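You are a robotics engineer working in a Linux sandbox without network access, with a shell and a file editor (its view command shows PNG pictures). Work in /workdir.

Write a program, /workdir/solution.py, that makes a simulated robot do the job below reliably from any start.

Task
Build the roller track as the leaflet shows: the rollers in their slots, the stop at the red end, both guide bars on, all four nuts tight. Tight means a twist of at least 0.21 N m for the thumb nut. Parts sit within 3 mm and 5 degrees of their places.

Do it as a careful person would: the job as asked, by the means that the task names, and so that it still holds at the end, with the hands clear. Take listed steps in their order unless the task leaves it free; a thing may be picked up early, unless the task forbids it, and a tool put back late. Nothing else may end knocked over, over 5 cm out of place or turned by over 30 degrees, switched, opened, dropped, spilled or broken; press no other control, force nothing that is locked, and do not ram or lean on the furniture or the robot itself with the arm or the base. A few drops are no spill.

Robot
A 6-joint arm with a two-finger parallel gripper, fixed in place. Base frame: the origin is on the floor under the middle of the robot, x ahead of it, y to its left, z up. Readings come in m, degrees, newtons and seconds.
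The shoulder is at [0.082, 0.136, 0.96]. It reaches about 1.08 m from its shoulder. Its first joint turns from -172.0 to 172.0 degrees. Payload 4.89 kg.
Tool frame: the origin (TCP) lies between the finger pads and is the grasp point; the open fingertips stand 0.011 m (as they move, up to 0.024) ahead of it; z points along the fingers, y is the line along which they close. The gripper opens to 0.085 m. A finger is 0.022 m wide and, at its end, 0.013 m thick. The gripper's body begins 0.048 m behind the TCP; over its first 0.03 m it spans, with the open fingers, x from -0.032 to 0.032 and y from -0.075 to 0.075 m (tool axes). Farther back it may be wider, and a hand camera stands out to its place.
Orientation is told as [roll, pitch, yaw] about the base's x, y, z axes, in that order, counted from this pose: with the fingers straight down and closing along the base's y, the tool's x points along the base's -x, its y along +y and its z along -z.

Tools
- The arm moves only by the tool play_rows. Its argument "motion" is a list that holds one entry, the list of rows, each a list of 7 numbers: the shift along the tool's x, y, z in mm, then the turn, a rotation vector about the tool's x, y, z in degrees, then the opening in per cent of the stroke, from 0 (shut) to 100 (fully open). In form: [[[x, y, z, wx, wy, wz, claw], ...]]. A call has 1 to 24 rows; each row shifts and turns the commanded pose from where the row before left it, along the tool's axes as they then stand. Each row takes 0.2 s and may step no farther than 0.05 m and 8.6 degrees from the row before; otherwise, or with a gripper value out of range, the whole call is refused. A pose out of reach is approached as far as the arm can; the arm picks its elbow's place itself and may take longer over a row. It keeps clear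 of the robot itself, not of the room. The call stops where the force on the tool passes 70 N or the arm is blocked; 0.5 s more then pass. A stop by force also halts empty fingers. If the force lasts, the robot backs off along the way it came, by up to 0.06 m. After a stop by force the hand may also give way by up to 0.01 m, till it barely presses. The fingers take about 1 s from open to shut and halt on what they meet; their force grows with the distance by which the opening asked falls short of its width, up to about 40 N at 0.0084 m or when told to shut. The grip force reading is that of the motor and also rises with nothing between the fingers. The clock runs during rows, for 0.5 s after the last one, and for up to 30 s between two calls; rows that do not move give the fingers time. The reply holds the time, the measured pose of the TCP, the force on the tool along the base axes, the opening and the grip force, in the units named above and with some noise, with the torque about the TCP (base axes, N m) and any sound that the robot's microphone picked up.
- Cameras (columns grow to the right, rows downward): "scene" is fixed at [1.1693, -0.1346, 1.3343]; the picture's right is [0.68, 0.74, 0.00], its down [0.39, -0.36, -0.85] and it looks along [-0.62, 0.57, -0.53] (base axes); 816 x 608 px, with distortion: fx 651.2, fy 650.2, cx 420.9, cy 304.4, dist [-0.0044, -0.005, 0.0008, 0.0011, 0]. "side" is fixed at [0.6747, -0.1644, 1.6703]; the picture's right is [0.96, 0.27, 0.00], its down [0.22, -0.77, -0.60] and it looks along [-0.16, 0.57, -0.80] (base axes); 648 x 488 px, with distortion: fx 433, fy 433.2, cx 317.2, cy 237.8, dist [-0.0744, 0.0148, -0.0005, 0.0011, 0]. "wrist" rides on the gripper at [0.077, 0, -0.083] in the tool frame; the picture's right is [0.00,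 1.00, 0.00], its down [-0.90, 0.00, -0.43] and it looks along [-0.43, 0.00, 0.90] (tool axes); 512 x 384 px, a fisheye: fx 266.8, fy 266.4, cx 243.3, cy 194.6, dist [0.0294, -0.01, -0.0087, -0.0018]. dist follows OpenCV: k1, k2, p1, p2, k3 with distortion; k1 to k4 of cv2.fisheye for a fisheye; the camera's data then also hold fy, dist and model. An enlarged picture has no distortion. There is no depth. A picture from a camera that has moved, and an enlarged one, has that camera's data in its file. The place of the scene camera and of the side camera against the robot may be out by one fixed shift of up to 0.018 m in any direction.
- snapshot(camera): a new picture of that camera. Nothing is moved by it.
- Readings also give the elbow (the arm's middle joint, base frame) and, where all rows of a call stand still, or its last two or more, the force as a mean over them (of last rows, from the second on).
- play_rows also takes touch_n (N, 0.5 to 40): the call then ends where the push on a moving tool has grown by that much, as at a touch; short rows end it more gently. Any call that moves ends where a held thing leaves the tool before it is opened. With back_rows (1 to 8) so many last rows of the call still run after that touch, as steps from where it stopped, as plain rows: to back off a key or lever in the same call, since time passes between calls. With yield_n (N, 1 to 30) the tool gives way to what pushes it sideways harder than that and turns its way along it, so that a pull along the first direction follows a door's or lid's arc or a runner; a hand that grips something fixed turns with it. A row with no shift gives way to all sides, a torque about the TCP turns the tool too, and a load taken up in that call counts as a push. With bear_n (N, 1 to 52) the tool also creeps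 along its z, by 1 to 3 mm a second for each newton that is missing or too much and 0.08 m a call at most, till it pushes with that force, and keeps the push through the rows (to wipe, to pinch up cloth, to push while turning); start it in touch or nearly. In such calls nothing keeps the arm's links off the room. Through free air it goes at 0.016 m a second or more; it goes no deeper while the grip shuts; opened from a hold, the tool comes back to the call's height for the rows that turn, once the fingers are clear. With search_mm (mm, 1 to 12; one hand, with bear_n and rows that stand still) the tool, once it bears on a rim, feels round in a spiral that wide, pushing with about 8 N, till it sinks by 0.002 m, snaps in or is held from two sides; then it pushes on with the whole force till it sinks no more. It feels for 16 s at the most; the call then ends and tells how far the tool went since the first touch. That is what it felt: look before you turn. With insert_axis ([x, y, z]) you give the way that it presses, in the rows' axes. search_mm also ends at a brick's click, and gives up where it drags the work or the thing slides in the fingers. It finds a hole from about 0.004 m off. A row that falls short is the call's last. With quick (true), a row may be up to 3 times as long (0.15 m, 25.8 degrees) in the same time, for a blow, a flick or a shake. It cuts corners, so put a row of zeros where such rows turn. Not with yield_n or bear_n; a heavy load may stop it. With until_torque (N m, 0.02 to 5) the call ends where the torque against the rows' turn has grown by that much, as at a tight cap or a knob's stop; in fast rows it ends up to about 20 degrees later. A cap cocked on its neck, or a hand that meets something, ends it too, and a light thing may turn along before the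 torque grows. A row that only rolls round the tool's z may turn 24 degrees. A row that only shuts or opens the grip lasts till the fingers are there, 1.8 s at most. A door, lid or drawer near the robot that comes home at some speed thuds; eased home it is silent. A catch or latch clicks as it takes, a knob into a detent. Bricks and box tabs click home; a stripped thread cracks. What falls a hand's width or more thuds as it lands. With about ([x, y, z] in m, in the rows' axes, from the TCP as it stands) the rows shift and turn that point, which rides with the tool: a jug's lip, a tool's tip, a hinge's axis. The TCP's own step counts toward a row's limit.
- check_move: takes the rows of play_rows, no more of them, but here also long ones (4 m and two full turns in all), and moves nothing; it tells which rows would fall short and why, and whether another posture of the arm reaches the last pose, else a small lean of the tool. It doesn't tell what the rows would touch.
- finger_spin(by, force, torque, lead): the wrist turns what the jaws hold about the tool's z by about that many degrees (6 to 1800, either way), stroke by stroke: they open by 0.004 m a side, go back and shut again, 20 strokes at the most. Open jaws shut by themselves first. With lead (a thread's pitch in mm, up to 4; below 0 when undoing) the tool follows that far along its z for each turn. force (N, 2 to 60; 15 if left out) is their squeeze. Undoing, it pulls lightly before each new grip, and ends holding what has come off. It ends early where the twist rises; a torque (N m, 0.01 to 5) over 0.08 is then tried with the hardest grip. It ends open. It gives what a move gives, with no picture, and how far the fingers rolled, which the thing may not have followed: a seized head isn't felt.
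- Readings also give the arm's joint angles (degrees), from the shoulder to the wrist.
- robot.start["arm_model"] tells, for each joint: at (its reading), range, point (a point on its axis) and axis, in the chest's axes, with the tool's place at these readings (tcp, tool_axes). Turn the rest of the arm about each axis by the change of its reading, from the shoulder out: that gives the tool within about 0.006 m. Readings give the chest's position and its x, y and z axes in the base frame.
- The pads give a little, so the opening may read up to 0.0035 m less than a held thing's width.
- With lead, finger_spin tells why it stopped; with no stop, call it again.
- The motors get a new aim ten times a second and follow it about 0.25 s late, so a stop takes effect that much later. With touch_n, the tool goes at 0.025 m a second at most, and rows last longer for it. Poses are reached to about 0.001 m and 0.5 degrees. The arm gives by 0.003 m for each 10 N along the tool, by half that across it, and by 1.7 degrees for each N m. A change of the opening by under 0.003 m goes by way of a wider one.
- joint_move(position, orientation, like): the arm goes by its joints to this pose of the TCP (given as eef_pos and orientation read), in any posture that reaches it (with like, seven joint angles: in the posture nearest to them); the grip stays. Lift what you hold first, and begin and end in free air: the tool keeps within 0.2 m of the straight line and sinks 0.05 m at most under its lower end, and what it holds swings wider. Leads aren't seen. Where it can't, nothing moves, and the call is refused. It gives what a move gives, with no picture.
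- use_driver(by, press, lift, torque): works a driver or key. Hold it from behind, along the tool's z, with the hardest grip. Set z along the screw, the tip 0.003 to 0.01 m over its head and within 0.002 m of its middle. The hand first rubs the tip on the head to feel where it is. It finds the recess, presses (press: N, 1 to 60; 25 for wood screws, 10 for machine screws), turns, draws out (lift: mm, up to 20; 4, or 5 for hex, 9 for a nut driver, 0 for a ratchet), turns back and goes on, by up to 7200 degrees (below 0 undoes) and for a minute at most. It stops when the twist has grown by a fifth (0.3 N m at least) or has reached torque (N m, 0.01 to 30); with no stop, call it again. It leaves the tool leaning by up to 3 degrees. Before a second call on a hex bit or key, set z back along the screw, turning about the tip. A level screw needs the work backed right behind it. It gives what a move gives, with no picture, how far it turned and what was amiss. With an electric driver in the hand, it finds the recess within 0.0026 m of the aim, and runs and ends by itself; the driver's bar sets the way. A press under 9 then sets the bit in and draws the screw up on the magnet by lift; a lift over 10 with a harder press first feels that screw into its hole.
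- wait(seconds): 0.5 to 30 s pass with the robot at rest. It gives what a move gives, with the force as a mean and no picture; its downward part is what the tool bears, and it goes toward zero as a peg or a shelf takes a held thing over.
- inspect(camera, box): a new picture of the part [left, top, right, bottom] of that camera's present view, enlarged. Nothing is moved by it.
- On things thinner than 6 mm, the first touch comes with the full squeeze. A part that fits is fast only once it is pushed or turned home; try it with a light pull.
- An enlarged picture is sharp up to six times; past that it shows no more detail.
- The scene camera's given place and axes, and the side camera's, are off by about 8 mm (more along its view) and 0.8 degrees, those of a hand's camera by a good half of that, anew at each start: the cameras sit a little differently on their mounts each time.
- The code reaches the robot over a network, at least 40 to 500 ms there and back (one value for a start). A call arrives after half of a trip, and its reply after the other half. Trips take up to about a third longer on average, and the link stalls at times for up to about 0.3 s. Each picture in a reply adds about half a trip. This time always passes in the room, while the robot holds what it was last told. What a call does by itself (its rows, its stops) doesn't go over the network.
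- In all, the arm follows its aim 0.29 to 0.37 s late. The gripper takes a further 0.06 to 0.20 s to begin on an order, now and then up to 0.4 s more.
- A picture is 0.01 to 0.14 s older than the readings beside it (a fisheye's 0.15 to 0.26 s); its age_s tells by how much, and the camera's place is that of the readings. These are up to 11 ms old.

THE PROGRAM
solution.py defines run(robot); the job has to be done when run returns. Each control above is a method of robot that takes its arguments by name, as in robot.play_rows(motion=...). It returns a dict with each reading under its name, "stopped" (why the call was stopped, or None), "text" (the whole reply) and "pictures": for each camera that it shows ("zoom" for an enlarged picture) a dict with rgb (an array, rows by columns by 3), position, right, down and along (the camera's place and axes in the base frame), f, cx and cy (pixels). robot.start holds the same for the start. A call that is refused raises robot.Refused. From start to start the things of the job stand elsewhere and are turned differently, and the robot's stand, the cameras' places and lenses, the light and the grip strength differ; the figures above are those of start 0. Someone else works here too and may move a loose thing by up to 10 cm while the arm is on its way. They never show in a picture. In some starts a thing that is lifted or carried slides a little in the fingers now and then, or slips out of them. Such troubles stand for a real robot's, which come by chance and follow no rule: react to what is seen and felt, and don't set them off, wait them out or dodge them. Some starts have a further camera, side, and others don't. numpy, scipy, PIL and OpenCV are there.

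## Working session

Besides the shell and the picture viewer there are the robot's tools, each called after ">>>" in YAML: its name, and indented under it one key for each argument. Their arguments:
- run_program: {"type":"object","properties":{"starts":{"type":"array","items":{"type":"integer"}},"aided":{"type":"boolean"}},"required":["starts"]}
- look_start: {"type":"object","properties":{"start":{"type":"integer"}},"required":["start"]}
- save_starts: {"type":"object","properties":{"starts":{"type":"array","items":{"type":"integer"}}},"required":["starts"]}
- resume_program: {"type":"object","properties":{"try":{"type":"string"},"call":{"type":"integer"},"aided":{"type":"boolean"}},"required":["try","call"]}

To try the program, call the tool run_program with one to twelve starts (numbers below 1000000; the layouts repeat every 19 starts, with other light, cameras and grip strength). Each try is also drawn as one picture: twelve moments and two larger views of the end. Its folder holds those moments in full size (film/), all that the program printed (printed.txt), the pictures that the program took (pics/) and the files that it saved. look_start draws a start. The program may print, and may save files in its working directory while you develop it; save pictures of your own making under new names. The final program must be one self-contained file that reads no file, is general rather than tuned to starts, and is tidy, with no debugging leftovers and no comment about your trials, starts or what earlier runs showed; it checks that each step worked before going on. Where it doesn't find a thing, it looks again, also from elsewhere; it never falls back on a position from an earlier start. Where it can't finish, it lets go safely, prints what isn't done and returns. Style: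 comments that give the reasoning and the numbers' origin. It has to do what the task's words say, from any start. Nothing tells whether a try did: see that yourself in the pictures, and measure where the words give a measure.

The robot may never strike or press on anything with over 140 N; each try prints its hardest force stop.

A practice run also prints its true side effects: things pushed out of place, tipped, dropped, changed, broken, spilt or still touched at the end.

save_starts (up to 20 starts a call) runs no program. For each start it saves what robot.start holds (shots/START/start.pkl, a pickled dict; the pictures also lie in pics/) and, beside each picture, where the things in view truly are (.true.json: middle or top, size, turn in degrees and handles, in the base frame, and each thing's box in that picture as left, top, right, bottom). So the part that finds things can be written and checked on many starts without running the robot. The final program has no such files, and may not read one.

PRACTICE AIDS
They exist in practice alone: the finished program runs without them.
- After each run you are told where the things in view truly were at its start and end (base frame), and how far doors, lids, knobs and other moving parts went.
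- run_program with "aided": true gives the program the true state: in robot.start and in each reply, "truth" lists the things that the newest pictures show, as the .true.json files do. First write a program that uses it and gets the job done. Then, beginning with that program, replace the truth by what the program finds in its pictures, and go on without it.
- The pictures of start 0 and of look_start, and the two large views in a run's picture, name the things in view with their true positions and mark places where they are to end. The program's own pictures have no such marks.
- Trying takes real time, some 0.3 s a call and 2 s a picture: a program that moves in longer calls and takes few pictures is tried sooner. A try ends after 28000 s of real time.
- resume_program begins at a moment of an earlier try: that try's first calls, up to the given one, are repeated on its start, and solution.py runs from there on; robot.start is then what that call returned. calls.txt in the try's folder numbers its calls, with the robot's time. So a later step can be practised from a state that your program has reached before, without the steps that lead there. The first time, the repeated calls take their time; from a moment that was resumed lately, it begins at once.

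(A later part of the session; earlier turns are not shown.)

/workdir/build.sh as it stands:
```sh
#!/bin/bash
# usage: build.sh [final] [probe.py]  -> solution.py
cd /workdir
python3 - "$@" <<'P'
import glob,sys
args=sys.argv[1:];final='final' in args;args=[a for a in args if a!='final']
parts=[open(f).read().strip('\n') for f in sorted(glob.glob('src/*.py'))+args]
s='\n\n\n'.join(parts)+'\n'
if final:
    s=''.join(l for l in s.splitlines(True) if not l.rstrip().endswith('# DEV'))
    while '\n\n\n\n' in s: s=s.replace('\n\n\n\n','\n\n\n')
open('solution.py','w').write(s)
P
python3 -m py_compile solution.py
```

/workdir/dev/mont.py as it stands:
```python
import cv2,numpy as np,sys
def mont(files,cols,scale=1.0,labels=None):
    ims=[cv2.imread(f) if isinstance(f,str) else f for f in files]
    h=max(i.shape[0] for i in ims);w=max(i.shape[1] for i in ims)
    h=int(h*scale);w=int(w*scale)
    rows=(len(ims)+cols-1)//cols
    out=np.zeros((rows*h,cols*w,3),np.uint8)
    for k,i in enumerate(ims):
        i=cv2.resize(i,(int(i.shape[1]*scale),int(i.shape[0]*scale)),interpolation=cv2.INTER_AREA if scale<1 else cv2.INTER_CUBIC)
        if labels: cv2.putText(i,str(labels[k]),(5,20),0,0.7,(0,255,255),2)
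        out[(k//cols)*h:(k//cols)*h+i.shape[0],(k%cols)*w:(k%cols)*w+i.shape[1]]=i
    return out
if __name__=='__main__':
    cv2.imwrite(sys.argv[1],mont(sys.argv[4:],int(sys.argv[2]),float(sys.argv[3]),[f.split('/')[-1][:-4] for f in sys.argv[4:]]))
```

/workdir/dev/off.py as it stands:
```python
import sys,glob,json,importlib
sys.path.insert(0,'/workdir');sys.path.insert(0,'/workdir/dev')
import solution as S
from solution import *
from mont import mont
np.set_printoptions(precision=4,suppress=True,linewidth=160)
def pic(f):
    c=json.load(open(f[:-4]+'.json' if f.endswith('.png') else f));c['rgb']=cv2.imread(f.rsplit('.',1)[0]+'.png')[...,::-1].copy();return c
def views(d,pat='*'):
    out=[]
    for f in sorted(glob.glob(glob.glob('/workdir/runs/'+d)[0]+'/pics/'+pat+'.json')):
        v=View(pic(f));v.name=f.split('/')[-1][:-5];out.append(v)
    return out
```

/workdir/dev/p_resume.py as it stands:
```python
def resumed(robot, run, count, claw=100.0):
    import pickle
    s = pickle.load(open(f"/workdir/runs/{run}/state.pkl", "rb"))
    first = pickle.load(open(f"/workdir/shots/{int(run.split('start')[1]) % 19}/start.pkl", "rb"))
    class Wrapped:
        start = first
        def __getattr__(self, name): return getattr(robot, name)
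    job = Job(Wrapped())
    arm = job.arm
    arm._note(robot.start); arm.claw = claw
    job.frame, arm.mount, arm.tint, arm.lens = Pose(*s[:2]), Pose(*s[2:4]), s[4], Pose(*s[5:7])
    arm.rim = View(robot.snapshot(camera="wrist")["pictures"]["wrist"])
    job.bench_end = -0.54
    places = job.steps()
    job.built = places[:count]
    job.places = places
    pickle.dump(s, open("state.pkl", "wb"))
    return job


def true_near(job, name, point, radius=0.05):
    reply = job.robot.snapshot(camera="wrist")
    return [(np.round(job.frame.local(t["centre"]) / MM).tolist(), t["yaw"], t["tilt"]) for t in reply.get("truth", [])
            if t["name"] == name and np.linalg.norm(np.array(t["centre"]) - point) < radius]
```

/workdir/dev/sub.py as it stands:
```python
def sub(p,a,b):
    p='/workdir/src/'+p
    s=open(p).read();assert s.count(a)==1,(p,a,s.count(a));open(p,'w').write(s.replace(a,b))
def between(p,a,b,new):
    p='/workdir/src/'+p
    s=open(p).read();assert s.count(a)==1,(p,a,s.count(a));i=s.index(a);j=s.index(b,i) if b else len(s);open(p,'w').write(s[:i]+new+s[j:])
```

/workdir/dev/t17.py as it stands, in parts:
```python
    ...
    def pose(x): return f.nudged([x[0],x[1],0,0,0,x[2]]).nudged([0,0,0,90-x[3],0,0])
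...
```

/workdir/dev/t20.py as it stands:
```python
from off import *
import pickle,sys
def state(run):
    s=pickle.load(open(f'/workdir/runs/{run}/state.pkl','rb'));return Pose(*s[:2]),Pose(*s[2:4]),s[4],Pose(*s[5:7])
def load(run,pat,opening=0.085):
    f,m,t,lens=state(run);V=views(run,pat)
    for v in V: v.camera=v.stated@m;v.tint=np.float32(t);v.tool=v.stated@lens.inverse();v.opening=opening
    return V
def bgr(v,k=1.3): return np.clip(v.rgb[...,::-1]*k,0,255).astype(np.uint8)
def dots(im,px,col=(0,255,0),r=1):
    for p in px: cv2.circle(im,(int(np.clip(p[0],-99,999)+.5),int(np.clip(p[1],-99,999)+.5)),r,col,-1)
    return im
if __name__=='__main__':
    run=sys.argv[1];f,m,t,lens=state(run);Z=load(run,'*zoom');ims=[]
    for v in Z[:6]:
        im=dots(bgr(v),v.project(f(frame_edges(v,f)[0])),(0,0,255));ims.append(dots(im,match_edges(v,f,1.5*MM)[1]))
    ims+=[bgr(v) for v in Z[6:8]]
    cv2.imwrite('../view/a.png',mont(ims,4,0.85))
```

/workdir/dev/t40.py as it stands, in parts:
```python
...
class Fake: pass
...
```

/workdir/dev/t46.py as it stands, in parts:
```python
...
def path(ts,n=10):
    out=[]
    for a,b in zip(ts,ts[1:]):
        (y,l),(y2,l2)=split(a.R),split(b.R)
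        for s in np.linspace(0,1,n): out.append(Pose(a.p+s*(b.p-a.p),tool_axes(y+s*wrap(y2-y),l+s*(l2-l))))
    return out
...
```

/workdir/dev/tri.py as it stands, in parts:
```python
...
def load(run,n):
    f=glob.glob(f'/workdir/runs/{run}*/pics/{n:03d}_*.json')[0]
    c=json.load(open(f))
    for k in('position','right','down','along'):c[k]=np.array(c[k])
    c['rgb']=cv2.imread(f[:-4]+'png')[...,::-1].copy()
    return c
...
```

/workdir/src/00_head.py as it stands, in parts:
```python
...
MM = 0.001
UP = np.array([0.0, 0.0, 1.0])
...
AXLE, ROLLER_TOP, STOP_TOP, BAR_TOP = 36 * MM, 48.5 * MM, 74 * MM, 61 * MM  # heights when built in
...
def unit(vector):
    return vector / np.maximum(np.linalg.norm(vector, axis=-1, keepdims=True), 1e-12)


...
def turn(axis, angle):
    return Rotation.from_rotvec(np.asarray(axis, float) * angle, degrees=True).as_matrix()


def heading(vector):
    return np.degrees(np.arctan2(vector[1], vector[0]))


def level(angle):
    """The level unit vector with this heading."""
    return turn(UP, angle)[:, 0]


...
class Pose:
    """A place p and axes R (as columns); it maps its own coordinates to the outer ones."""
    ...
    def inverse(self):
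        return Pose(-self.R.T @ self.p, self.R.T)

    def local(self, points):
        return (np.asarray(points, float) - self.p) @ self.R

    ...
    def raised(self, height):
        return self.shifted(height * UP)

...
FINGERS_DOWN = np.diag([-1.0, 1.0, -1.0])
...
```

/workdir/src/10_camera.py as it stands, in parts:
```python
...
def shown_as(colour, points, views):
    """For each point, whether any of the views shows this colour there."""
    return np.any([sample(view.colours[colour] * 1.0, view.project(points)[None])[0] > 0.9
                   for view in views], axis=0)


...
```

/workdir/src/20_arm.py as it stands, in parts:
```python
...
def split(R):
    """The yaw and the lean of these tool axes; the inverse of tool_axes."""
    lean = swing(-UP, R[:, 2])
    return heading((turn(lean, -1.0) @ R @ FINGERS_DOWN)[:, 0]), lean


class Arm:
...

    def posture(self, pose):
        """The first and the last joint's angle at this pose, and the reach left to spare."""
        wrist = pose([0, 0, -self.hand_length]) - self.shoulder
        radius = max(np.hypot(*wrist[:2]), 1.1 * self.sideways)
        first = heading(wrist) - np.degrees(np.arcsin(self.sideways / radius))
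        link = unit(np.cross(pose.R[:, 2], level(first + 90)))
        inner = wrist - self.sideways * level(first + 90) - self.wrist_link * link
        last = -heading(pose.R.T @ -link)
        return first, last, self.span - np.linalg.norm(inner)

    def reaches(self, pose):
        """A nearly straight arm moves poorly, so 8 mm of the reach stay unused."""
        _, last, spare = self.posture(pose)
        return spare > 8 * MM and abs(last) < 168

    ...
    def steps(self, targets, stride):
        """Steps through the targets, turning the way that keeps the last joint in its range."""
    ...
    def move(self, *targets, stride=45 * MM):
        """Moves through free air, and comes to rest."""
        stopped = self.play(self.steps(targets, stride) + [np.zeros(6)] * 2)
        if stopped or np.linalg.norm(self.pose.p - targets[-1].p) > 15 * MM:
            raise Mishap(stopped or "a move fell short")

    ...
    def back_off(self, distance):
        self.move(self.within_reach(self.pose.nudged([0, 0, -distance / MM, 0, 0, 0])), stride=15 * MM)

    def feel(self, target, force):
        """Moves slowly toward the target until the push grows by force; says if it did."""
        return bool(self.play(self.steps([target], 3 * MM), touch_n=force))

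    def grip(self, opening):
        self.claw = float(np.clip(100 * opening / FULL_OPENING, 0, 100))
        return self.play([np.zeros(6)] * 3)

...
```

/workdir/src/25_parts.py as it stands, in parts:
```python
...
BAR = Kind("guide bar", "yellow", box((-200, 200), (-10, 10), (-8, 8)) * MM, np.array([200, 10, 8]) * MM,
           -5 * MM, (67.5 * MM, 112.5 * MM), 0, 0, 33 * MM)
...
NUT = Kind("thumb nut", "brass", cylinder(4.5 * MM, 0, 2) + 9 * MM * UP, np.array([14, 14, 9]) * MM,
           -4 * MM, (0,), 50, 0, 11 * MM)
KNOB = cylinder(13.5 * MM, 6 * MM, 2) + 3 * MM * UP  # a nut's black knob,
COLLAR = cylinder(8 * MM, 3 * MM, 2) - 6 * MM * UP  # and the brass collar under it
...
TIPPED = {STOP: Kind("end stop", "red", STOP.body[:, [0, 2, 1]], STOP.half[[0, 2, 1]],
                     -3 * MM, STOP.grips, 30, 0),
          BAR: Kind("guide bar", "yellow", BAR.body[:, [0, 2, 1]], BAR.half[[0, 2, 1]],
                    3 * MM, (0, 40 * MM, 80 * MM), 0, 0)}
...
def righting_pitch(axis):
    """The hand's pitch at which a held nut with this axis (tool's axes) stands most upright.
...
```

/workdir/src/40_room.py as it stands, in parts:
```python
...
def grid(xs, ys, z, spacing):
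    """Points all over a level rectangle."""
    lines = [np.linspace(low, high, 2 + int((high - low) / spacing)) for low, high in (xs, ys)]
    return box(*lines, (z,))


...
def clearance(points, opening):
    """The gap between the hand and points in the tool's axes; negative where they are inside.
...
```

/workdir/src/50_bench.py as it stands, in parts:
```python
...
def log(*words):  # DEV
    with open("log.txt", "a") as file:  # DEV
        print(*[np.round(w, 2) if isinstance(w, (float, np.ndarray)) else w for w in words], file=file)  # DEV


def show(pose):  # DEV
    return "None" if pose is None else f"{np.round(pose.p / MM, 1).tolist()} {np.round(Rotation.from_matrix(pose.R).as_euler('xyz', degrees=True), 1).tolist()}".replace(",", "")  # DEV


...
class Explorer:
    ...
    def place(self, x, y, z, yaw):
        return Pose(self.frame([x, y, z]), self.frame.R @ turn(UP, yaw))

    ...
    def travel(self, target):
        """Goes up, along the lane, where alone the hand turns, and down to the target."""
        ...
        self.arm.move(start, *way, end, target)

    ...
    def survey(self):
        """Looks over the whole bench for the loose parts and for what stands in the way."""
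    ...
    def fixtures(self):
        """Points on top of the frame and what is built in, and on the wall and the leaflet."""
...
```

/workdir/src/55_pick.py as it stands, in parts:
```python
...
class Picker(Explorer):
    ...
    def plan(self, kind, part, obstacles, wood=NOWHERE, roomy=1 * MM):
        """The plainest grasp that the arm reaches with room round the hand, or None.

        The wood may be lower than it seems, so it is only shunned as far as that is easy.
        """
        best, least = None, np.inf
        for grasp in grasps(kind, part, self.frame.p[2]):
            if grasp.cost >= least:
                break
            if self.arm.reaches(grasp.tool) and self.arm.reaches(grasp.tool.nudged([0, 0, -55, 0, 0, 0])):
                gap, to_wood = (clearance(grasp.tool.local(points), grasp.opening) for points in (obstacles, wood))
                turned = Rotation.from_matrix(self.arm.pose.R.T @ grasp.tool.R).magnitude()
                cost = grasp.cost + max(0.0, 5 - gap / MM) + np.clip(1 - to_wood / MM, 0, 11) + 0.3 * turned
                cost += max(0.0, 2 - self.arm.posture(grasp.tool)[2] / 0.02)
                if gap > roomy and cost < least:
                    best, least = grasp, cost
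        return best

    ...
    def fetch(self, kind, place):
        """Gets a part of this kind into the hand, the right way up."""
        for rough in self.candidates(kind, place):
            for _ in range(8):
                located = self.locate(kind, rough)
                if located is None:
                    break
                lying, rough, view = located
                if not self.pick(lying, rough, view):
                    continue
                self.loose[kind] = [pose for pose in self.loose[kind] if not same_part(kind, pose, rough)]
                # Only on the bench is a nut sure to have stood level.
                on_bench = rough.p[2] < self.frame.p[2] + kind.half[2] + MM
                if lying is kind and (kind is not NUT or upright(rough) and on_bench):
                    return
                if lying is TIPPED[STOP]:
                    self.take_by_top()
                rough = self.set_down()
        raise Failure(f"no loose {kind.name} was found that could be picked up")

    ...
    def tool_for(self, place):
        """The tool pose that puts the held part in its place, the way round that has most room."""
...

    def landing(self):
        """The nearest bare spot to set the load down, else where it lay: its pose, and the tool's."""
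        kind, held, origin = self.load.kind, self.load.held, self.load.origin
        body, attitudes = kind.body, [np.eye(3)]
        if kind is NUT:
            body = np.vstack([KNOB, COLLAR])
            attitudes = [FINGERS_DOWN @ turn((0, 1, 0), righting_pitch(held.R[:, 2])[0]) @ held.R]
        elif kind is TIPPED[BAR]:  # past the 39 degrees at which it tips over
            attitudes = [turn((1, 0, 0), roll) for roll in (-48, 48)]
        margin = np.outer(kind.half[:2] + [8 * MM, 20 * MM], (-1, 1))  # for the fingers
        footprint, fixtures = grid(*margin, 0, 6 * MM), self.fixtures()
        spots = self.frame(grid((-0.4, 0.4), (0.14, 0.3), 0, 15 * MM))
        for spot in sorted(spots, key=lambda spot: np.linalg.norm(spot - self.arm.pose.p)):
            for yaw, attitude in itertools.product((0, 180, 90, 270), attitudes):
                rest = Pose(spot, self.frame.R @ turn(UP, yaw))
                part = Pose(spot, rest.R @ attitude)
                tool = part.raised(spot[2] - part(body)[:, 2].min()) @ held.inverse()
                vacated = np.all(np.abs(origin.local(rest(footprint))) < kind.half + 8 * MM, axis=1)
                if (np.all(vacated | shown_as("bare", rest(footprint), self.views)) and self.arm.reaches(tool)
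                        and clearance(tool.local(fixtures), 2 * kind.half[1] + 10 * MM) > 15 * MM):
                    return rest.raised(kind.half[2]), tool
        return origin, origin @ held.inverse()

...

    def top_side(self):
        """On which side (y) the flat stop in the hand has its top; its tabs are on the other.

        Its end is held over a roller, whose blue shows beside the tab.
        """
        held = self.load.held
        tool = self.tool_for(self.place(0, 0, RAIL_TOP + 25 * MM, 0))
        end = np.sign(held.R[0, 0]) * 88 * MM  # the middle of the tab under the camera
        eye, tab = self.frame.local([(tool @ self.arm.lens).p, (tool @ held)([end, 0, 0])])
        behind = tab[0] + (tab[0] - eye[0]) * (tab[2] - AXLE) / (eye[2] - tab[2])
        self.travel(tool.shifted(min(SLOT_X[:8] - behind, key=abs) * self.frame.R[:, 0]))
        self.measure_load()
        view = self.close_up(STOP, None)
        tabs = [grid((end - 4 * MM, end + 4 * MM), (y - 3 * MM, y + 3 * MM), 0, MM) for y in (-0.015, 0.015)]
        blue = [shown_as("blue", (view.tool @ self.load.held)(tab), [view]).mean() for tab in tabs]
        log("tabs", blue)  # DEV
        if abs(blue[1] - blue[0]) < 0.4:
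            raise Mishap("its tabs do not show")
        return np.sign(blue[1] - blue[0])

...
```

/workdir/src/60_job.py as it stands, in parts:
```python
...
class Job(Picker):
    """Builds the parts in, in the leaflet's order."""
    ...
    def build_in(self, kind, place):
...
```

```bash
cd /workdir; grep -n " 510.4 s" runs/037_start100/calls.txt; cat > dev/p_tip.py <<'E'
def bar_truth(job):
    reply = job.robot.snapshot(camera="scene")
    return [(np.round(job.frame.local(t["centre"]) / MM).tolist(), t["yaw"], t["tilt"]) for t in reply.get("truth", []) if t["name"] == "guide bar"]


def tip_bar(job):
    arm = job.arm
    BAR.tips = 3 * MM
    job.fetch(BAR, job.places[9][1])
    BAR.tips = -5 * MM
    rest, tool = job.landing()
    tilts = [rest @ Pose([0, 0, 6 * MM], turn((1, 0, 0), 60 * s)) @ job.load.held.inverse() for s in (1, -1)]
    tilted = min(tilts, key=lambda t: job.frame.local(t([0, 0, -0.2]))[1])
    log("tilted", show(job.frame.inverse() @ tilted), arm.reaches(tilted))
    job.travel(tilted.raised(0.03)); arm.feel(tilted.raised(-0.01), 3); arm.move(arm.pose.raised(2 * MM))
    job.robot.snapshot(camera="scene")
    arm.grip(28 * MM); job.load = None; arm.back_off(60 * MM)
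    log("TIPPED", bar_truth(job))


def run(robot):
    job = resumed(robot, "037_start100", 9, claw=26); arm = job.arm
    down = job.set_down
    def set_down():
        log("before set down", bar_truth(job), arm.width / MM); r = down(); log("after", bar_truth(job)); return r
    job.set_down = set_down
    job.survey()
    for k in (9, 10):
        tip_bar(job)
        job.survey()
        job.build_in(*job.places[k])
    job.build_in(*job.places[11])
E
./build.sh dev/p_resume.py dev/p_tip.py
```

```text
321:321 510.4 s play_rows
322:322 510.4 s inspect
```

>>> resume_program:
  try: "037_start100"
  call: 322
  aided: true

```text
start 100: the program crashed; ended at 571 s after 35 calls; force stops 0; side effects: track guide0 is still touched; picture: runs/043_start100/film.png
truly, at the start (base frame, m): track roller middle [0.039, 0.694, 0.752], turned 126.0 degrees; track roller middle [0.09, 0.596, 0.766], turned -45.0 degrees; track roller middle [0.129, 0.557, 0.766], turned -45.0 degrees; track roller middle [0.169, 0.517, 0.766], turned -45.0 degrees; track roller middle [0.573, 0.134, 0.766], turned -53.0 degrees; track roller middle [0.607, 0.089, 0.766], turned -53.0 degrees; track roller middle [0.641, 0.045, 0.766], turned -53.0 degrees; track roller middle [0.674, 0.0, 0.766], turned -53.0 degrees; end stop middle [0.273, 0.806, 0.761], turned 167.0 degrees; guide bar middle [0.449, 0.553, 0.748], turned -44.0 degrees; guide bar middle [0.421, 0.462, 0.748], turned -45.0 degrees; thumb nut middle [0.708, 0.3, 0.749], turned -27.0 degrees; thumb nut middle [0.728, 0.183, 0.749], turned -90.0 degrees; thumb nut middle [0.632, 0.37, 0.749], turned -68.0 degrees; thumb nut middle [0.777, 0.248, 0.749], turned -88.0 degrees; roller holder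 middle [0.624, 0.067, 0.755], turned -53.0 degrees
truly, at the end (base frame, m): track roller middle [0.223, 0.464, 0.776], turned 135.0 degrees; track roller middle [0.253, 0.431, 0.776], turned -45.0 degrees; track roller middle [0.287, 0.4, 0.776], turned -45.0 degrees; track roller middle [0.318, 0.368, 0.776], turned -45.0 degrees; track roller middle [0.349, 0.336, 0.776], turned -45.0 degrees; track roller middle [0.381, 0.304, 0.776], turned -45.0 degrees; track roller middle [0.414, 0.273, 0.776], turned -45.0 degrees; track roller middle [0.444, 0.24, 0.776], turned -45.0 degrees; end stop middle [0.476, 0.208, 0.793], turned 135.0 degrees; guide bar middle [0.366, 0.561, 0.827], turned -45.0 degrees; guide bar middle [0.421, 0.462, 0.748], turned -45.0 degrees; thumb nut middle [0.708, 0.3, 0.749], turned -27.0 degrees; thumb nut middle [0.728, 0.183, 0.749], turned -90.0 degrees; thumb nut middle [0.632, 0.37, 0.749], turned -68.0 degrees; thumb nut middle [0.777, 0.248, 0.749], turned -88.0 degrees; roller holder middle [0.11, 0.576, 0.755], turned -45.0 degrees
Traceback (most recent call last):
  File "solution.py", line 1875, in run
    tip_bar(job)
    ~~~~~~~^^^^^
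  File "solution.py", line 1861, in tip_bar
    job.travel(tilted.raised(0.03)); arm.feel(tilted.raised(-0.01), 3); arm.move(arm.pose.raised(2 * MM))
    ~~~~~~~~~~^^^^^^^^^^^^^^^^^^^^^
  File "solution.py", line 1134, in travel
    self.arm.move(start, *way, end, target)
    ~~~~~~~~~~~~~^^^^^^^^^^^^^^^^^^^^^^^^^^
  File "solution.py", line 375, in move
    raise Mishap(stopped or "a move fell short")
<run_path>.Mishap: stopped in row 19: the arm was blocked (forearm on something outside); the commanded pose is now the measured one
```

```bash
cd /workdir && cut -c1-190 runs/043_start100/log.txt | grep -v "trial"; ls runs/043_start100/film; python3 dev/mont.py view/a.png 3 0.8 $(ls runs/043_start100/film/* | tail -3)
```

```text
survey [0, 0, 2, 7] end -0.54 [-80.3 348.3 133.5] [64.0 0.0 -4.4]
locate guide bar True [-82.8 222.6 8.0] [0.0 0.0 0.5] [-83.4 222.6 8.0] [0.0 0.0 0.6]
  hole [0.45 0.  ] 0.79
  hole [0.15 0.15] 0.83
near [-82.6 222.8 7.9] [0.0 -0.0 0.6] grasp [-67.5 -0.0 26.4] [180.0 0.0 180.0] 32.0
take: miss [ 1.42  0.52 -0.58] [-0.8  0.4 -0.2] None
lifted [-67.9 0.0 25.9] [-180.0 0.0 -180.0] 20.0 31.1 [-0.3   0.08 -1.09]
tilted [-216.1 204.8 27.0] [120.0 -0.0 -180.0] True
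00_459s.png
01_459s.png
02_483s.png
03_483s.png
04_511s.png
05_511s.png
06_538s.png
07_538s.png
08_571s.png
09_571s.png
10_571s.png
11_571s.png
```

View /workdir/view/a.png

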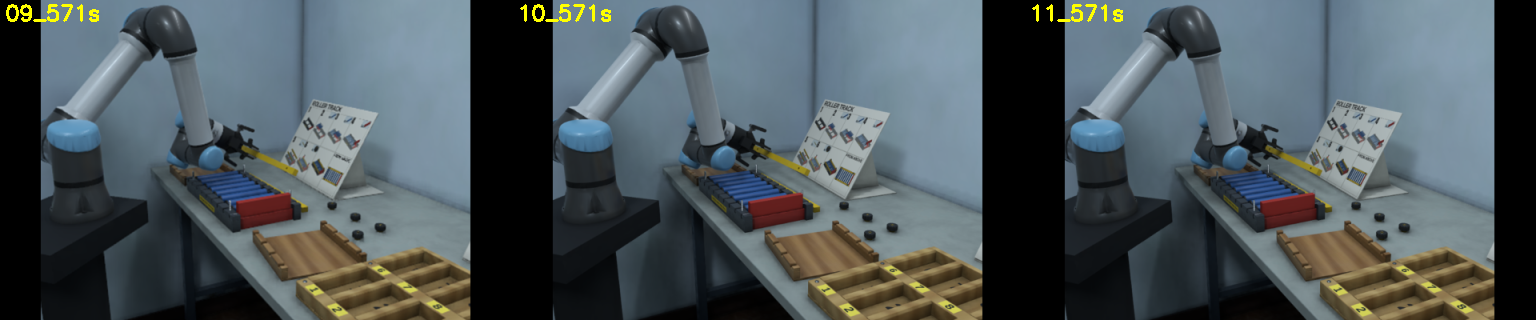

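```bash
cd /workdir && ./build.sh && cd dev && cat > t47.py <<'E'
from t40 import *
import os
def P(a,b): return Pose(np.array(a.split(),float)*MM,Rotation.from_euler('xyz',np.array(b.split(),float),degrees=True).as_matrix())
def wrist_pts(arm,pose):
    wrist = pose([0, 0, -arm.hand_length]) - arm.shoulder
    first = heading(wrist) - np.degrees(np.arcsin(arm.sideways / np.hypot(*wrist[:2])))
    link = unit(np.cross(pose.R[:, 2], level(first + 90)))
    return arm.shoulder+wrist - arm.wrist_link * link - np.outer(np.linspace(0,arm.sideways,8),level(first+90))
out=[]
for d in sorted(glob.glob('../runs/0[2-4]*_start*')):
    if not os.path.exists(d+'/state.pkl') or not os.path.exists(d+'/log.txt'): continue
    run=d.split('/')[-1]
    r=Fake();r.start=pickle.load(open(f"/workdir/shots/{int(run.split('start')[1])%19}/start.pkl","rb"));job=Job(r);job.frame=state(run)[0];job.bench_end=-0.54
    job.built=job.steps()[:11];F=job.fixtures()
    for l in open(d+'/log.txt'):
        m=re.match(r'near \[(.*?)\] \[(.*?)\] grasp \[(.*?)\] \[(.*?)\]',l)
        t=None
        if m: t=job.frame@P(m[1],m[2])@P(m[3],m[4])
        m=re.match(r'(SET DOWN \[.*?\] \[.*?\]|tilted) \[(.*?)\] \[(.*?)\]',l)
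        if m: t=job.frame@P(m[2],m[3])
        if t is None: continue
        w=wrist_pts(job.arm,t)
        g=np.linalg.norm(w[:,None]-F[None],axis=2).min()
        out.append((g,w[0,2]-0.74,run,l[:8],np.degrees(np.arccos(-t.R[2,2])),np.round(job.frame.local(w[0])/MM)))
out.sort(key=lambda o:o[0])
for o in out[:14]: print('%.0f h %.0f'%(o[0]/MM,o[1]/MM),*o[2:4],round(o[4]),o[5])
print()
out.sort(key=lambda o:o[1])
for o in out[:10]: print('%.0f h %.0f'%(o[0]/MM,o[1]/MM),*o[2:4],round(o[4]),o[5])
E
python3 t47.py
```

```text
14 h 62 043_start100 tilted [ 60 [-203.  -54.   62.]
51 h 123 037_start105 SET DOWN 45 [-275. -112.  123.]
55 h 115 032_start15 SET DOWN 50 [225. -17. 115.]
57 h 114 032_start15 SET DOWN 50 [229.  40. 114.]
87 h 110 020_start1 near [30 50 [272. 103. 110.]
87 h 110 027_start1 near [30 50 [272. 103. 110.]
101 h 132 035_start39 near [30 45 [270. 114. 132.]
127 h 271 025_start2 near [-4 0 [-425. -128.  271.]
127 h 270 032_start21 near [-4 0 [-425. -128.  271.]
128 h 273 026_start0 near [-4 2 [-424.  -73.  274.]
129 h 271 026_start14 near [-4 0 [-423. -104.  271.]
130 h 282 037_start107 near [-4 0 [-422.  -76.  282.]
131 h 283 026_start12 near [-4 0 [-422.  -74.  283.]
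133 h 270 035_start36 near [-4 0 [-419.  -63.  270.]

14 h 62 043_start100 tilted [ 60 [-203.  -54.   62.]
87 h 110 027_start1 near [30 50 [272. 103. 110.]
87 h 110 020_start1 near [30 50 [272. 103. 110.]
57 h 114 032_start15 SET DOWN 50 [229.  40. 114.]
55 h 115 032_start15 SET DOWN 50 [225. -17. 115.]
51 h 123 037_start105 SET DOWN 45 [-275. -112.  123.]
101 h 132 035_start39 near [30 45 [270. 114. 132.]
188 h 161 020_start7 near [20 45 [303. 222. 161.]
188 h 161 020_start7 near [20 45 [303. 222. 161.]
134 h 174 037_start107 near [23 40 [273. 122. 174.]/workdir/dev/t47.py:24: RuntimeWarning: invalid value encountered in arccos
  out.append((g,w[0,2]-0.74,run,l[:8],np.degrees(np.arccos(-t.R[2,2])),np.round(job.frame.local(w[0])/MM)))
```

```bash
cd /workdir && python3 - <<'E'
import sys; sys.path.insert(0,'dev')
from sub import *
between('20_arm.py','    def posture(self, pose):','    def reaches(self', '''    def forearm(self, pose):
        """The forearm's end from the shoulder at this pose, the first joint's angle, the wrist's link."""
        wrist = pose([0, 0, -self.hand_length]) - self.shoulder
        radius = max(np.hypot(*wrist[:2]), 1.1 * self.sideways)
        first = heading(wrist) - np.degrees(np.arcsin(self.sideways / radius))
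        link = unit(np.cross(pose.R[:, 2], level(first + 90)))
        return wrist - self.sideways * level(first + 90) - self.wrist_link * link, first, link

    def posture(self, pose):
        """The first and the last joint's angle at this pose, and the reach left to spare."""
        end, first, link = self.forearm(pose)
        return first, -heading(pose.R.T @ -link), self.span - np.linalg.norm(end)

    def wrist_clears(self, pose, points):
        """A leaned hand brings the wrist's housings low; they reach 60 mm from their axis."""
        end, first, _ = self.forearm(pose)
        points, axis = points - self.shoulder - end, level(first + 90)
        nearest = np.outer(np.clip(points @ axis, 0, self.sideways), axis)
        return np.linalg.norm(points - nearest, axis=1).min() > 70 * MM

''')
sub('55_pick.py','''        best, least = None, np.inf
        for grasp in grasps''','''        best, least, fixtures = None, np.inf, self.fixtures()
        for grasp in grasps''')
sub('55_pick.py','if gap > roomy and cost < least:','if gap > roomy and cost < least and self.arm.wrist_clears(grasp.tool, fixtures):')
sub('55_pick.py','''                rough = self.set_down()
''','''                rough = self.tip_over() if lying is TIPPED[BAR] else self.set_down()
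''')
between('55_pick.py','    def landing(self):','    def top_side(self','''    def lay(self, tool):
        """Lowers the load by touch to about this pose of the tool, and lets go."""
        self.travel(tool.raised(0.02))
        self.arm.feel(tool.raised(-0.01), 3)
        self.arm.move(self.arm.pose.raised(2 * MM))  # the lower finger sinks as it opens
        self.release()

    def landing(self):
        """The nearest bare spot to set the load down, else where it lay: its pose, and the tool's."""
        arm, kind, held, origin = self.arm, self.load.kind, self.load.held, self.load.origin
        body, attitude = kind.body, np.eye(3)
        if kind is NUT:
            body = np.vstack([KNOB, COLLAR])
            attitude = FINGERS_DOWN @ turn((0, 1, 0), righting_pitch(held.R[:, 2])[0]) @ held.R
        margin = np.outer(kind.half[:2] + [8 * MM, 20 * MM], (-1, 1))  # for the fingers
        footprint, fixtures = grid(*margin, 0, 6 * MM), self.fixtures()
        spots = self.frame(grid((-0.4, 0.4), (0.14, 0.3), 0, 15 * MM))
        for spot in sorted(spots, key=lambda spot: np.linalg.norm(spot - arm.pose.p)):
            for yaw in (0, 180, 90, 270):
                rest = Pose(spot, self.frame.R @ turn(UP, yaw))
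                part = Pose(spot, rest.R @ attitude)
                tool = part.raised(spot[2] - part(body)[:, 2].min()) @ held.inverse()
                vacated = np.all(np.abs(origin.local(rest(footprint))) < kind.half + 8 * MM, axis=1)
                if (np.all(vacated | shown_as("bare", rest(footprint), self.views))
                        and clearance(tool.local(fixtures), 2 * kind.half[1] + 10 * MM) > 15 * MM
                        and arm.reaches(tool) and arm.wrist_clears(tool, fixtures)):
                    return rest.raised(kind.half[2]), tool
        return origin, origin @ held.inverse()

    def set_down(self):
        """Lays the load on the bench, a nut so that it comes to rest upright; gives where."""
        rest, tool = self.landing()
        log("SET DOWN", show(self.frame.inverse() @ rest), show(self.frame.inverse() @ tool))  # DEV
        self.lay(tool)
        return rest

    def tip_over(self):
        """Lays a bar that is held on its side along the rollers so that it falls flat; gives where.

        It tips at 39 degrees. Only there has the hand room to lean so far with the wrist high.
        """
        rest = self.place(-35 * MM, -30 * MM, ROLLER_TOP + BAR.half[2], 0)  # clear of the stop
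        self.travel(self.tool_for(rest).raised(0.06))  # it is turned while level, or an end would dip
        self.lay(self.tool_for(rest @ Pose(5 * MM * UP, turn((1, 0, 0), -45))))
        return rest

''')
E
cat > dev/p_tip.py <<'E'
def bar_truth(job):
    reply = job.robot.snapshot(camera="scene")
    return [(np.round(job.frame.local(t["centre"]) / MM).tolist(), t["yaw"], t["tilt"]) for t in reply.get("truth", []) if t["name"] == "guide bar"]


def tip_bar(job):
    arm = job.arm
    BAR.tips = 3 * MM
    job.fetch(BAR, job.places[9][1])
    BAR.tips = -5 * MM
    rest = job.place(-45 * MM, 55 * MM, ROLLER_TOP + BAR.half[2], 0)
    job.travel(job.tool_for(rest).raised(0.06))
    job.lay(job.tool_for(rest @ Pose(5 * MM * UP, turn((1, 0, 0), -58))))
    log("TIPPED", bar_truth(job))


def run(robot):
    job = resumed(robot, "037_start100", 9, claw=26); arm = job.arm
    down = job.tip_over
    def tip_over():
        if job.to_bench:
            job.to_bench = False
            return job.set_down()
        log("before tip", bar_truth(job), arm.width / MM); r = down(); log("after", bar_truth(job)); return r
    job.tip_over = tip_over
    rel = job.release
    def release():
        log("release at", show(job.frame.inverse() @ arm.pose), bar_truth(job)); rel()
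    job.release = release
    job.survey()
    for k in (9, 10):
        job.to_bench = k == 10
        tip_bar(job)
        job.survey()
        job.build_in(*job.places[k])
E
./build.sh dev/p_resume.py dev/p_tip.py
```

```text
(no output)
```

>>> resume_program:
  try: "037_start100"
  call: 322
  aided: true

```text
start 100: the program ran to its end; ended at 1104 s after 324 calls; force stops 0; side effects: none; picture: runs/044_start100/film.png
truly, at the start (base frame, m): track roller middle [0.039, 0.694, 0.752], turned 126.0 degrees; track roller middle [0.09, 0.596, 0.766], turned -45.0 degrees; track roller middle [0.129, 0.557, 0.766], turned -45.0 degrees; track roller middle [0.169, 0.517, 0.766], turned -45.0 degrees; track roller middle [0.573, 0.134, 0.766], turned -53.0 degrees; track roller middle [0.607, 0.089, 0.766], turned -53.0 degrees; track roller middle [0.641, 0.045, 0.766], turned -53.0 degrees; track roller middle [0.674, 0.0, 0.766], turned -53.0 degrees; end stop middle [0.273, 0.806, 0.761], turned 167.0 degrees; guide bar middle [0.449, 0.553, 0.748], turned -44.0 degrees; guide bar middle [0.421, 0.462, 0.748], turned -45.0 degrees; thumb nut middle [0.708, 0.3, 0.749], turned -27.0 degrees; thumb nut middle [0.728, 0.183, 0.749], turned -90.0 degrees; thumb nut middle [0.632, 0.37, 0.749], turned -68.0 degrees; thumb nut middle [0.777, 0.248, 0.749], turned -88.0 degrees; roller holder middle [0.624, 0.067, 0.755], turned -53.0 degrees
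truly, at the end (base frame, m): track roller middle [0.223, 0.464, 0.776], turned 135.0 degrees; track roller middle [0.253, 0.431, 0.776], turned -45.0 degrees; track roller middle [0.287, 0.4, 0.776], turned -45.0 degrees; track roller middle [0.318, 0.368, 0.776], turned -45.0 degrees; track roller middle [0.35, 0.336, 0.776], turned -45.0 degrees; track roller middle [0.381, 0.304, 0.776], turned -45.0 degrees; track roller middle [0.414, 0.273, 0.776], turned -45.0 degrees; track roller middle [0.444, 0.24, 0.776], turned -45.0 degrees; end stop middle [0.476, 0.208, 0.793], turned 135.0 degrees; guide bar middle [0.287, 0.272, 0.793], turned -45.0 degrees; guide bar middle [0.414, 0.401, 0.793], turned -45.0 degrees; thumb nut middle [0.708, 0.3, 0.749], turned -27.0 degrees; thumb nut middle [0.728, 0.183, 0.749], turned -90.0 degrees; thumb nut middle [0.632, 0.37, 0.749], turned -68.0 degrees; thumb nut middle [0.777, 0.248, 0.749], turned -88.0 degrees; leaflet middle [0.574, 0.67, 0.873], turned -48.0 degrees
```

```bash
cd /workdir && cut -c1-200 runs/044_start100/log.txt | grep -v "trial\|hole"; cat runs/044_start100/printed.txt
```

```text
survey [1, 0, 2, 8] end -0.54 [-80.7 348.4 133.5] [64.0 0.0 -4.5]
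locate guide bar True [-81.7 223.0 8.0] [0.0 0.0 0.6] [-83.8 222.8 8.0] [0.0 0.0 0.6]
near [-82.6 222.8 7.8] [-0.0 -0.0 0.6] grasp [-67.5 -0.0 26.4] [180.0 0.0 180.0] 32.0
take: miss [ 1.29  0.05 -0.47] [ 0.7  0.2 -0.9] None
lifted [-67.6 -0.0 26.3] [180.0 0.1 180.0] 20.1 30.9 [-0.43 -0.26 -1.13]
release at [-111.3 76.6 76.6] [-122.2 0.1 179.7] [([-44.0, 54.0, 63.0], -45.0, 57), ([-39.0, 139.0, 8.0], -45.0, 0)]
TIPPED [([-44.0, 43.0, 56.0], -46.0, 0), ([-39.0, 139.0, 8.0], -45.0, 0)]
survey [1, 0, 3, 10] end -0.54 [-82.4 354.7 133.5] [64.0 0.0 -5.9]
locate guide bar True [-51.4 48.4 8.0] [0.0 0.0 179.2] [-34.3 44.5 55.5] [-1.1 0.0 179.5]
near [-45.0 44.5 55.6] [-1.1 0.0 179.5] grasp [-67.5 0.0 18.4] [180.0 0.0 180.0] 32.0
take: miss [ 0.54 -0.19  0.74] [0.  0.1 0. ] None
lifted [-67.9 0.0 17.8] [180.0 -0.1 180.0] 20.1 30.2 [-0.26  0.03 -0.68]
in hand [-68.0 0.0 17.1] [180.0 -0.1 179.8] 20.1
seat [ 1.04  0.83 -0.15] [-0.5 -0.6  1.6] [0.14 0.16 0.04] touched
release at [69.0 -90.2 69.9] [179.9 0.2 -0.0] [([1.0, -90.0, 53.0], -45.0, 1), ([-39.0, 139.0, 8.0], -45.0, 0)]
shows guide bar 11205 0.99
BUILT guide bar 651.4
locate guide bar True [-41.0 139.4 8.0] [0.0 0.0 -179.7] [-37.8 139.4 8.0] [0.0 0.0 -179.8]
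drag [-0.12 28.    0.  ] [-0.08 29.06 -0.14] [-2.4 -1.5 10.1] time_s: 682.5
eef_pos: [0.4413, 0.4833, 0.7797]
orientation: [0.1, -0.1, 45.3]
contact_force: [-2.4, -1.5, 10.1]
ft_torque: [-0.09, 0.12, 0.04]
grip_width: 0.0001
finger_force: 20.5
joint angles: [39.1, 34.0, 0.0, 103.9, 138.0, 89.9, -6.2]
elbow: [0.2413, 0.1551, 1.3107]
joints allow a turn about th
locate guide bar True [-41.3 167.3 8.0] [0.0 0.0 -178.4] [-38.2 167.1 8.0] [0.0 0.0 -178.3]
near [-38.9 166.8 7.8] [0.0 0.0 -178.3] grasp [-67.5 0.0 26.4] [180.0 0.0 180.0] 32.0
take: miss [0.19 0.26 0.51] [ 0.4 -0.1 -0.2] None
lifted [-67.6 -0.0 26.3] [-180.0 -0.2 -180.0] 19.8 30.2 [-0.12 -0.14 -1.09]
release at [23.0 76.7 76.6] [121.8 0.0 -0.0] [([1.0, -90.0, 53.0], -45.0, 0), ([-44.0, 54.0, 63.0], -45.0, 58)]
TIPPED [([1.0, -90.0, 53.0], -45.0, 0), ([-44.0, 43.0, 56.0], -45.0, 0)]
survey [2, 0, 2, 5] end -0.54 [-76.6 366.2 133.5] [64.0 0.0 -3.2]
locate guide bar True [-50.9 41.7 8.0] [0.0 0.0 0.8] [-81.0 42.6 57.0] [0.3 -0.1 0.3]
near None grasp [-67.5 0.0 18.4] [180.0 0.0 180.0] 32.0
locate guide bar True [-80.9 40.8 8.0] [0.0 0.0 0.8] [-111.4 42.3 56.8] [0.4 -0.2 0.3]
near None grasp [-112.5 0.0 18.4] [180.0 0.0 180.0] 32.0
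locate guide bar True [-111.4 40.7 8.0] [0.0 0.0 0.8] None
locate guide bar True [-45.0 44.6 8.0] [0.0 0.0 0.8] [-75.0 42.5 56.1] [0.3 -0.1 0.3]
near None grasp [-67.5 0.0 18.4] [180.0 0.0 180.0] 32.0
locate guide bar True [-75.0 41.7 8.0] [0.0 0.0 0.7] [-93.0 42.4 55.2] [0.3 0.0 0.3]
near None grasp [-67.5 -0.0 18.4] [180.0 0.0 180.0] 32.0
locate guide bar True [-93.0 40.1 8.0] [0.0 0.0 0.8] [-123.7 42.1 56.9] [0.2 -0.2 0.3]
near None grasp [-112.5 -0.0 18.4] [180.0 0.0 180.0] 32.0
locate guide bar True [-123.7 40.2 8.0] [0.0 0.0 0.7] None
survey [1, 0, 2, 10] end -0.54 [-76.3 365.6 133.5] [64.0 0.0 -3.0]
locate guide bar True [-49.7 41.2 8.0] [0.0 0.0 0.7] [-79.7 42.5 56.6] [0.2 -0.2 0.3]
near None grasp [-67.5 0.0 18.4] [180.0 0.0 180.0] 32.0
locate guide bar True [-79.7 41.8 8.0] [0.0 0.0 0.7] [-97.8 42.6 55.5] [0.2 -0.0 0.3]
near None grasp [-112.5 0.0 18.4] [180.0 0.0 180.0] 32.0
locate guide bar True [-97.8 40.0 8.0] [0.0 0.0 0.9] None
locate guide bar True [-45.3 44.4 8.0] [0.0 0.0 0.7] [-74.9 42.5 56.6] [0.5 -0.1 0.3]
near None grasp [-67.5 0.0 18.4] [180.0 0.0 180.0] 32.0
locate guide bar True [-74.9 40.9 8.0] [0.0 0.0 0.7] [-105.7 42.2 56.5] [0.2 -0.2 0.3]
near None grasp [-112.5 -0.0 18.4] [180.0 0.0 180.0] 32.0
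locate guide bar True [-105.7 41.1 8.0] [0.0 0.0 0.7] None
locate guide bar True [-50.6 42.5 8.0] [0.0 0.0 0.8] [-80.6 42.6 56.5] [0.2 -0.2 0.3]
near None grasp [-67.5 0.0 18.4] [180.0 0.0 180.0] 32.0
locate guide bar True [-80.6 41.3 8.0] [0.0 0.0 0.8] [-98.7 42.3 56.4] [0.5 0.1 0.3]
near None grasp [-112.5 -0.0 18.4] [180.0 0.0 180.0] 32.0
locate guide bar True [-98.7 40.7 8.0] [0.0 0.0 0.8] None
locate guide bar True [23.7 45.5 8.0] [0.0 0.0 0.8] [-6.0 43.0 56.4] [0.3 -0.1 0.3]
near None grasp [-67.5 0.0 18.4] [180.0 0.0 180.0] 32.0
locate guide bar True [-6.0 41.1 8.0] [0.0 0.0 0.8] [-23.5 43.1 55.5] [1.2 0.0 0.4]
near [-43.8 43.0 55.7] [1.2 -0.2 0.3] grasp [-67.5 0.0 18.4] [180.0 0.0 180.0] 32.0
take: miss [-1.13  0.66 -0.89] [ 0.7 -0.2 -0.3] None
lifted [-67.7 -0.0 18.2] [-180.0 0.1 -180.0] 19.8 31.2 [ 0.1   0.03 -1.1 ]
in hand [-68.2 0.0 17.7] [180.0 -0.1 -179.9] 19.8
seat [-0.1  -0.1  -0.01] [ 0.4 -0.1  1. ] [0.06 0.04 0.02] touched
release at [-68.3 90.9 70.6] [-179.8 0.2 180.0] [([1.0, -90.0, 53.0], -45.0, 0), ([-0.0, 91.0, 53.0], -45.0, 1)]
shows guide bar 11142 1.0
BUILT guide bar 1103.4
```

```bash
cd /workdir && grep -h "hole" runs/03[5-7]*/log.txt runs/044*/log.txt | awk '{print $NF}' | sort -n | uniq -c | tr '\n' ';'; echo; cat src/10_camera.py; sed -n 1,30p dev/t20.py
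```

```text
      1 0.01;      2 0.19;      5 0.2;     11 0.21;      1 0.29;      1 0.4;      1 0.69;      1 0.75;      3 0.76;      2 0.78;     10 0.79;      7 0.8;      9 0.81;      7 0.82;      9 0.83;      2 0.84;      1 0.85;      4 0.86;      8 0.87;      6 0.88;     14 0.89;     19 0.9;     15 0.91;     25 0.92;      4 0.93;
# ---------------------------------------------------------------------------- pictures

class View:
    """A picture with its camera; the camera's axes are right, down and along."""

    def __init__(self, picture, tint=(1.0, 1.0, 1.0)):
        self.tint = np.asarray(tint, np.float32)  # the bench's colour, which counts as grey
        self.tool, self.opening = None, 0.0  # the hand, in a picture of the wrist camera
        self.rgb = np.ascontiguousarray(picture["rgb"])
        axes = np.array([picture["right"], picture["down"], picture["along"]], float).T
        self.stated = Pose(picture["position"], Rotation.from_matrix(axes).as_matrix())
        self.camera = self.stated
        self.focal = np.array([picture["f"], picture.get("fy", picture["f"])])
        self.centre = np.array([picture["cx"], picture["cy"]])
        # The fixed cameras only give a first hint, so their slight distortion is ignored.
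        self.fisheye = np.array(picture["dist"]) if picture.get("model") == "fisheye" else None
        self.size = np.array(self.rgb.shape[1::-1])

    def _bend(self, angle):
        return angle * (1 + np.polyval([*self.fisheye[::-1], 0.0], angle ** 2))

    def project(self, points, camera=None):
        seen = (camera or self.camera).local(points)
        flat, depth = seen[..., :2], seen[..., 2:]
        if self.fisheye is None:
            return flat / np.maximum(depth, MM) * self.focal + self.centre
        angle = np.arctan2(np.linalg.norm(flat, axis=-1, keepdims=True), depth)
        return unit(flat) * self._bend(np.minimum(angle, 1.3)) * self.focal + self.centre

    def flatten(self, pixels):
        """Where the pixels' rays meet the plane one unit ahead of the camera."""
        flat = (np.asarray(pixels, float) - self.centre) / self.focal
        if self.fisheye is None:
            return flat
        radius = np.linalg.norm(flat, axis=-1, keepdims=True)
        angle = radius
        for _ in range(6):
            angle = angle + radius - self._bend(angle)
        return unit(flat) * np.tan(np.minimum(angle, 1.3))

    def rays(self, pixels):
        flat = self.flatten(pixels)
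        return unit(np.concatenate([flat, np.ones_like(flat[..., :1])], axis=-1)) @ self.camera.R.T

    def at_height(self, pixels, height):
        rays = self.rays(pixels)
        drop = np.minimum(rays[..., 2:], -0.05)  # rays to the horizon end far away
        return self.camera.p + rays * (height - self.camera.p[2]) / drop

    def inside(self, pixels, margin=2):
        return np.all((pixels >= margin) & (pixels <= self.size - 1 - margin), axis=-1)

    def sees(self, points, margin=2):
        pixels = self.project(points)
        column, row = np.moveaxis(np.clip(np.round(pixels), 0, self.size - 1).astype(int), -1, 0)
        return self.inside(pixels, margin) & ~self.hidden[row, column]

    @cached_property
    def balanced(self):
        return cv2.GaussianBlur(self.rgb.astype(np.float32), (0, 0), 0.7) / self.tint

    @cached_property
    def hidden(self):
        """Where the hand or the lens's rim covers the picture."""
        mask = np.zeros(self.size[::-1], np.uint8)
        if self.fisheye is not None:
            rows, columns = np.indices(mask.shape)
            mask[np.hypot(columns - self.centre[0], rows - self.centre[1]) > self.focal[0]] = 1
        if self.tool is not None:
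            for corners in hand_outline(self.opening):
                self.paint(mask, self.tool(corners))
        return mask > 0

    @cached_property
    def colours(self):
        """Masks by the ratios of red and blue to green, which shade and brightness don't alter."""
        red, green, blue = np.moveaxis(np.log(self.balanced + 6), 2, 0)  # 6 calms dark pixels
        warm, cool = red - green, blue - green
        light, grey = self.balanced.mean(axis=2), np.hypot(warm, cool) < 0.2
        bench = np.percentile(light[grey & ~self.hidden], 60) if np.any(grey & ~self.hidden) else 0.0
        masks = {"blue": cool - warm > 0.42,
                 "red": warm + 0.6 * cool > 0.45,
                 "yellow": (cool < -0.4) & (warm < -0.29 * cool),
                 "brass": (warm - cool > 0.2) & (cool < -0.12),
                 "paper": (warm > 0.035) & (np.abs(cool) < 0.12),
                 "grey": grey, "bare": grey & (light > 0.65 * bench),
                 "black": (np.hypot(warm, cool) < 0.35) & (light < 0.58 * bench)}
        masks["black"] &= ~masks["brass"]
        masks["wood"] = ndimage.binary_opening(masks["brass"] & ~masks["yellow"], iterations=2)
        return {name: mask & ~self.hidden for name, mask in masks.items()}

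    def paint(self, mask, corners, value=1):
        """Fills the picture of the convex body with these corners."""
        pixels = np.clip(self.project(corners), -4000, 4000)
        if self.fisheye is not None:  # straight edges bend, so follow them in steps
            ring = corners[cv2.convexHull(pixels.astype(np.float32), returnPoints=False)[:, 0]]
            pixels = self.project(np.linspace(ring, np.roll(ring, -1, axis=0), 9, axis=1))
            cv2.fillPoly(mask, [np.round(pixels.reshape(-1, 2)).astype(np.int32)], value)
        else:
            cv2.fillConvexPoly(mask, cv2.convexHull(np.round(pixels).astype(np.int32)), value)
        return mask

    def cover(self, corners):
        return self.paint(np.zeros(self.size[::-1], np.uint8), corners) > 0


def sample(image, pixels):
    """The image's values at a 2-D array of pixels, interpolated; 0 outside."""
    pixels = np.clip(pixels, -9, 9999).astype(np.float32)
    return cv2.remap(image, pixels[..., 0], pixels[..., 1], cv2.INTER_LINEAR)


def shown_as(colour, points, views):
    """For each point, whether any of the views shows this colour there."""
    return np.any([sample(view.colours[colour] * 1.0, view.project(points)[None])[0] > 0.9
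                   for view in views], axis=0)


def widened(mask, pixels):
    return cv2.dilate(mask.astype(np.uint8), np.ones((2 * pixels + 1,) * 2, np.uint8)) > 0
from off import *
import pickle,sys
def state(run):
    s=pickle.load(open(f'/workdir/runs/{run}/state.pkl','rb'));return Pose(*s[:2]),Pose(*s[2:4]),s[4],Pose(*s[5:7])
def load(run,pat,opening=0.085):
    f,m,t,lens=state(run);V=views(run,pat)
    for v in V: v.camera=v.stated@m;v.tint=np.float32(t);v.tool=v.stated@lens.inverse();v.opening=opening
    return V
def bgr(v,k=1.3): return np.clip(v.rgb[...,::-1]*k,0,255).astype(np.uint8)
def dots(im,px,col=(0,255,0),r=1):
    for p in px: cv2.circle(im,(int(np.clip(p[0],-99,999)+.5),int(np.clip(p[1],-99,999)+.5)),r,col,-1)
    return im
if __name__=='__main__':
    run=sys.argv[1];f,m,t,lens=state(run);Z=load(run,'*zoom');ims=[]
    for v in Z[:6]:
        im=dots(bgr(v),v.project(f(frame_edges(v,f)[0])),(0,0,255));ims.append(dots(im,match_edges(v,f,1.5*MM)[1]))
    ims+=[bgr(v) for v in Z[6:8]]
    cv2.imwrite('../view/a.png',mont(ims,4,0.85))
```

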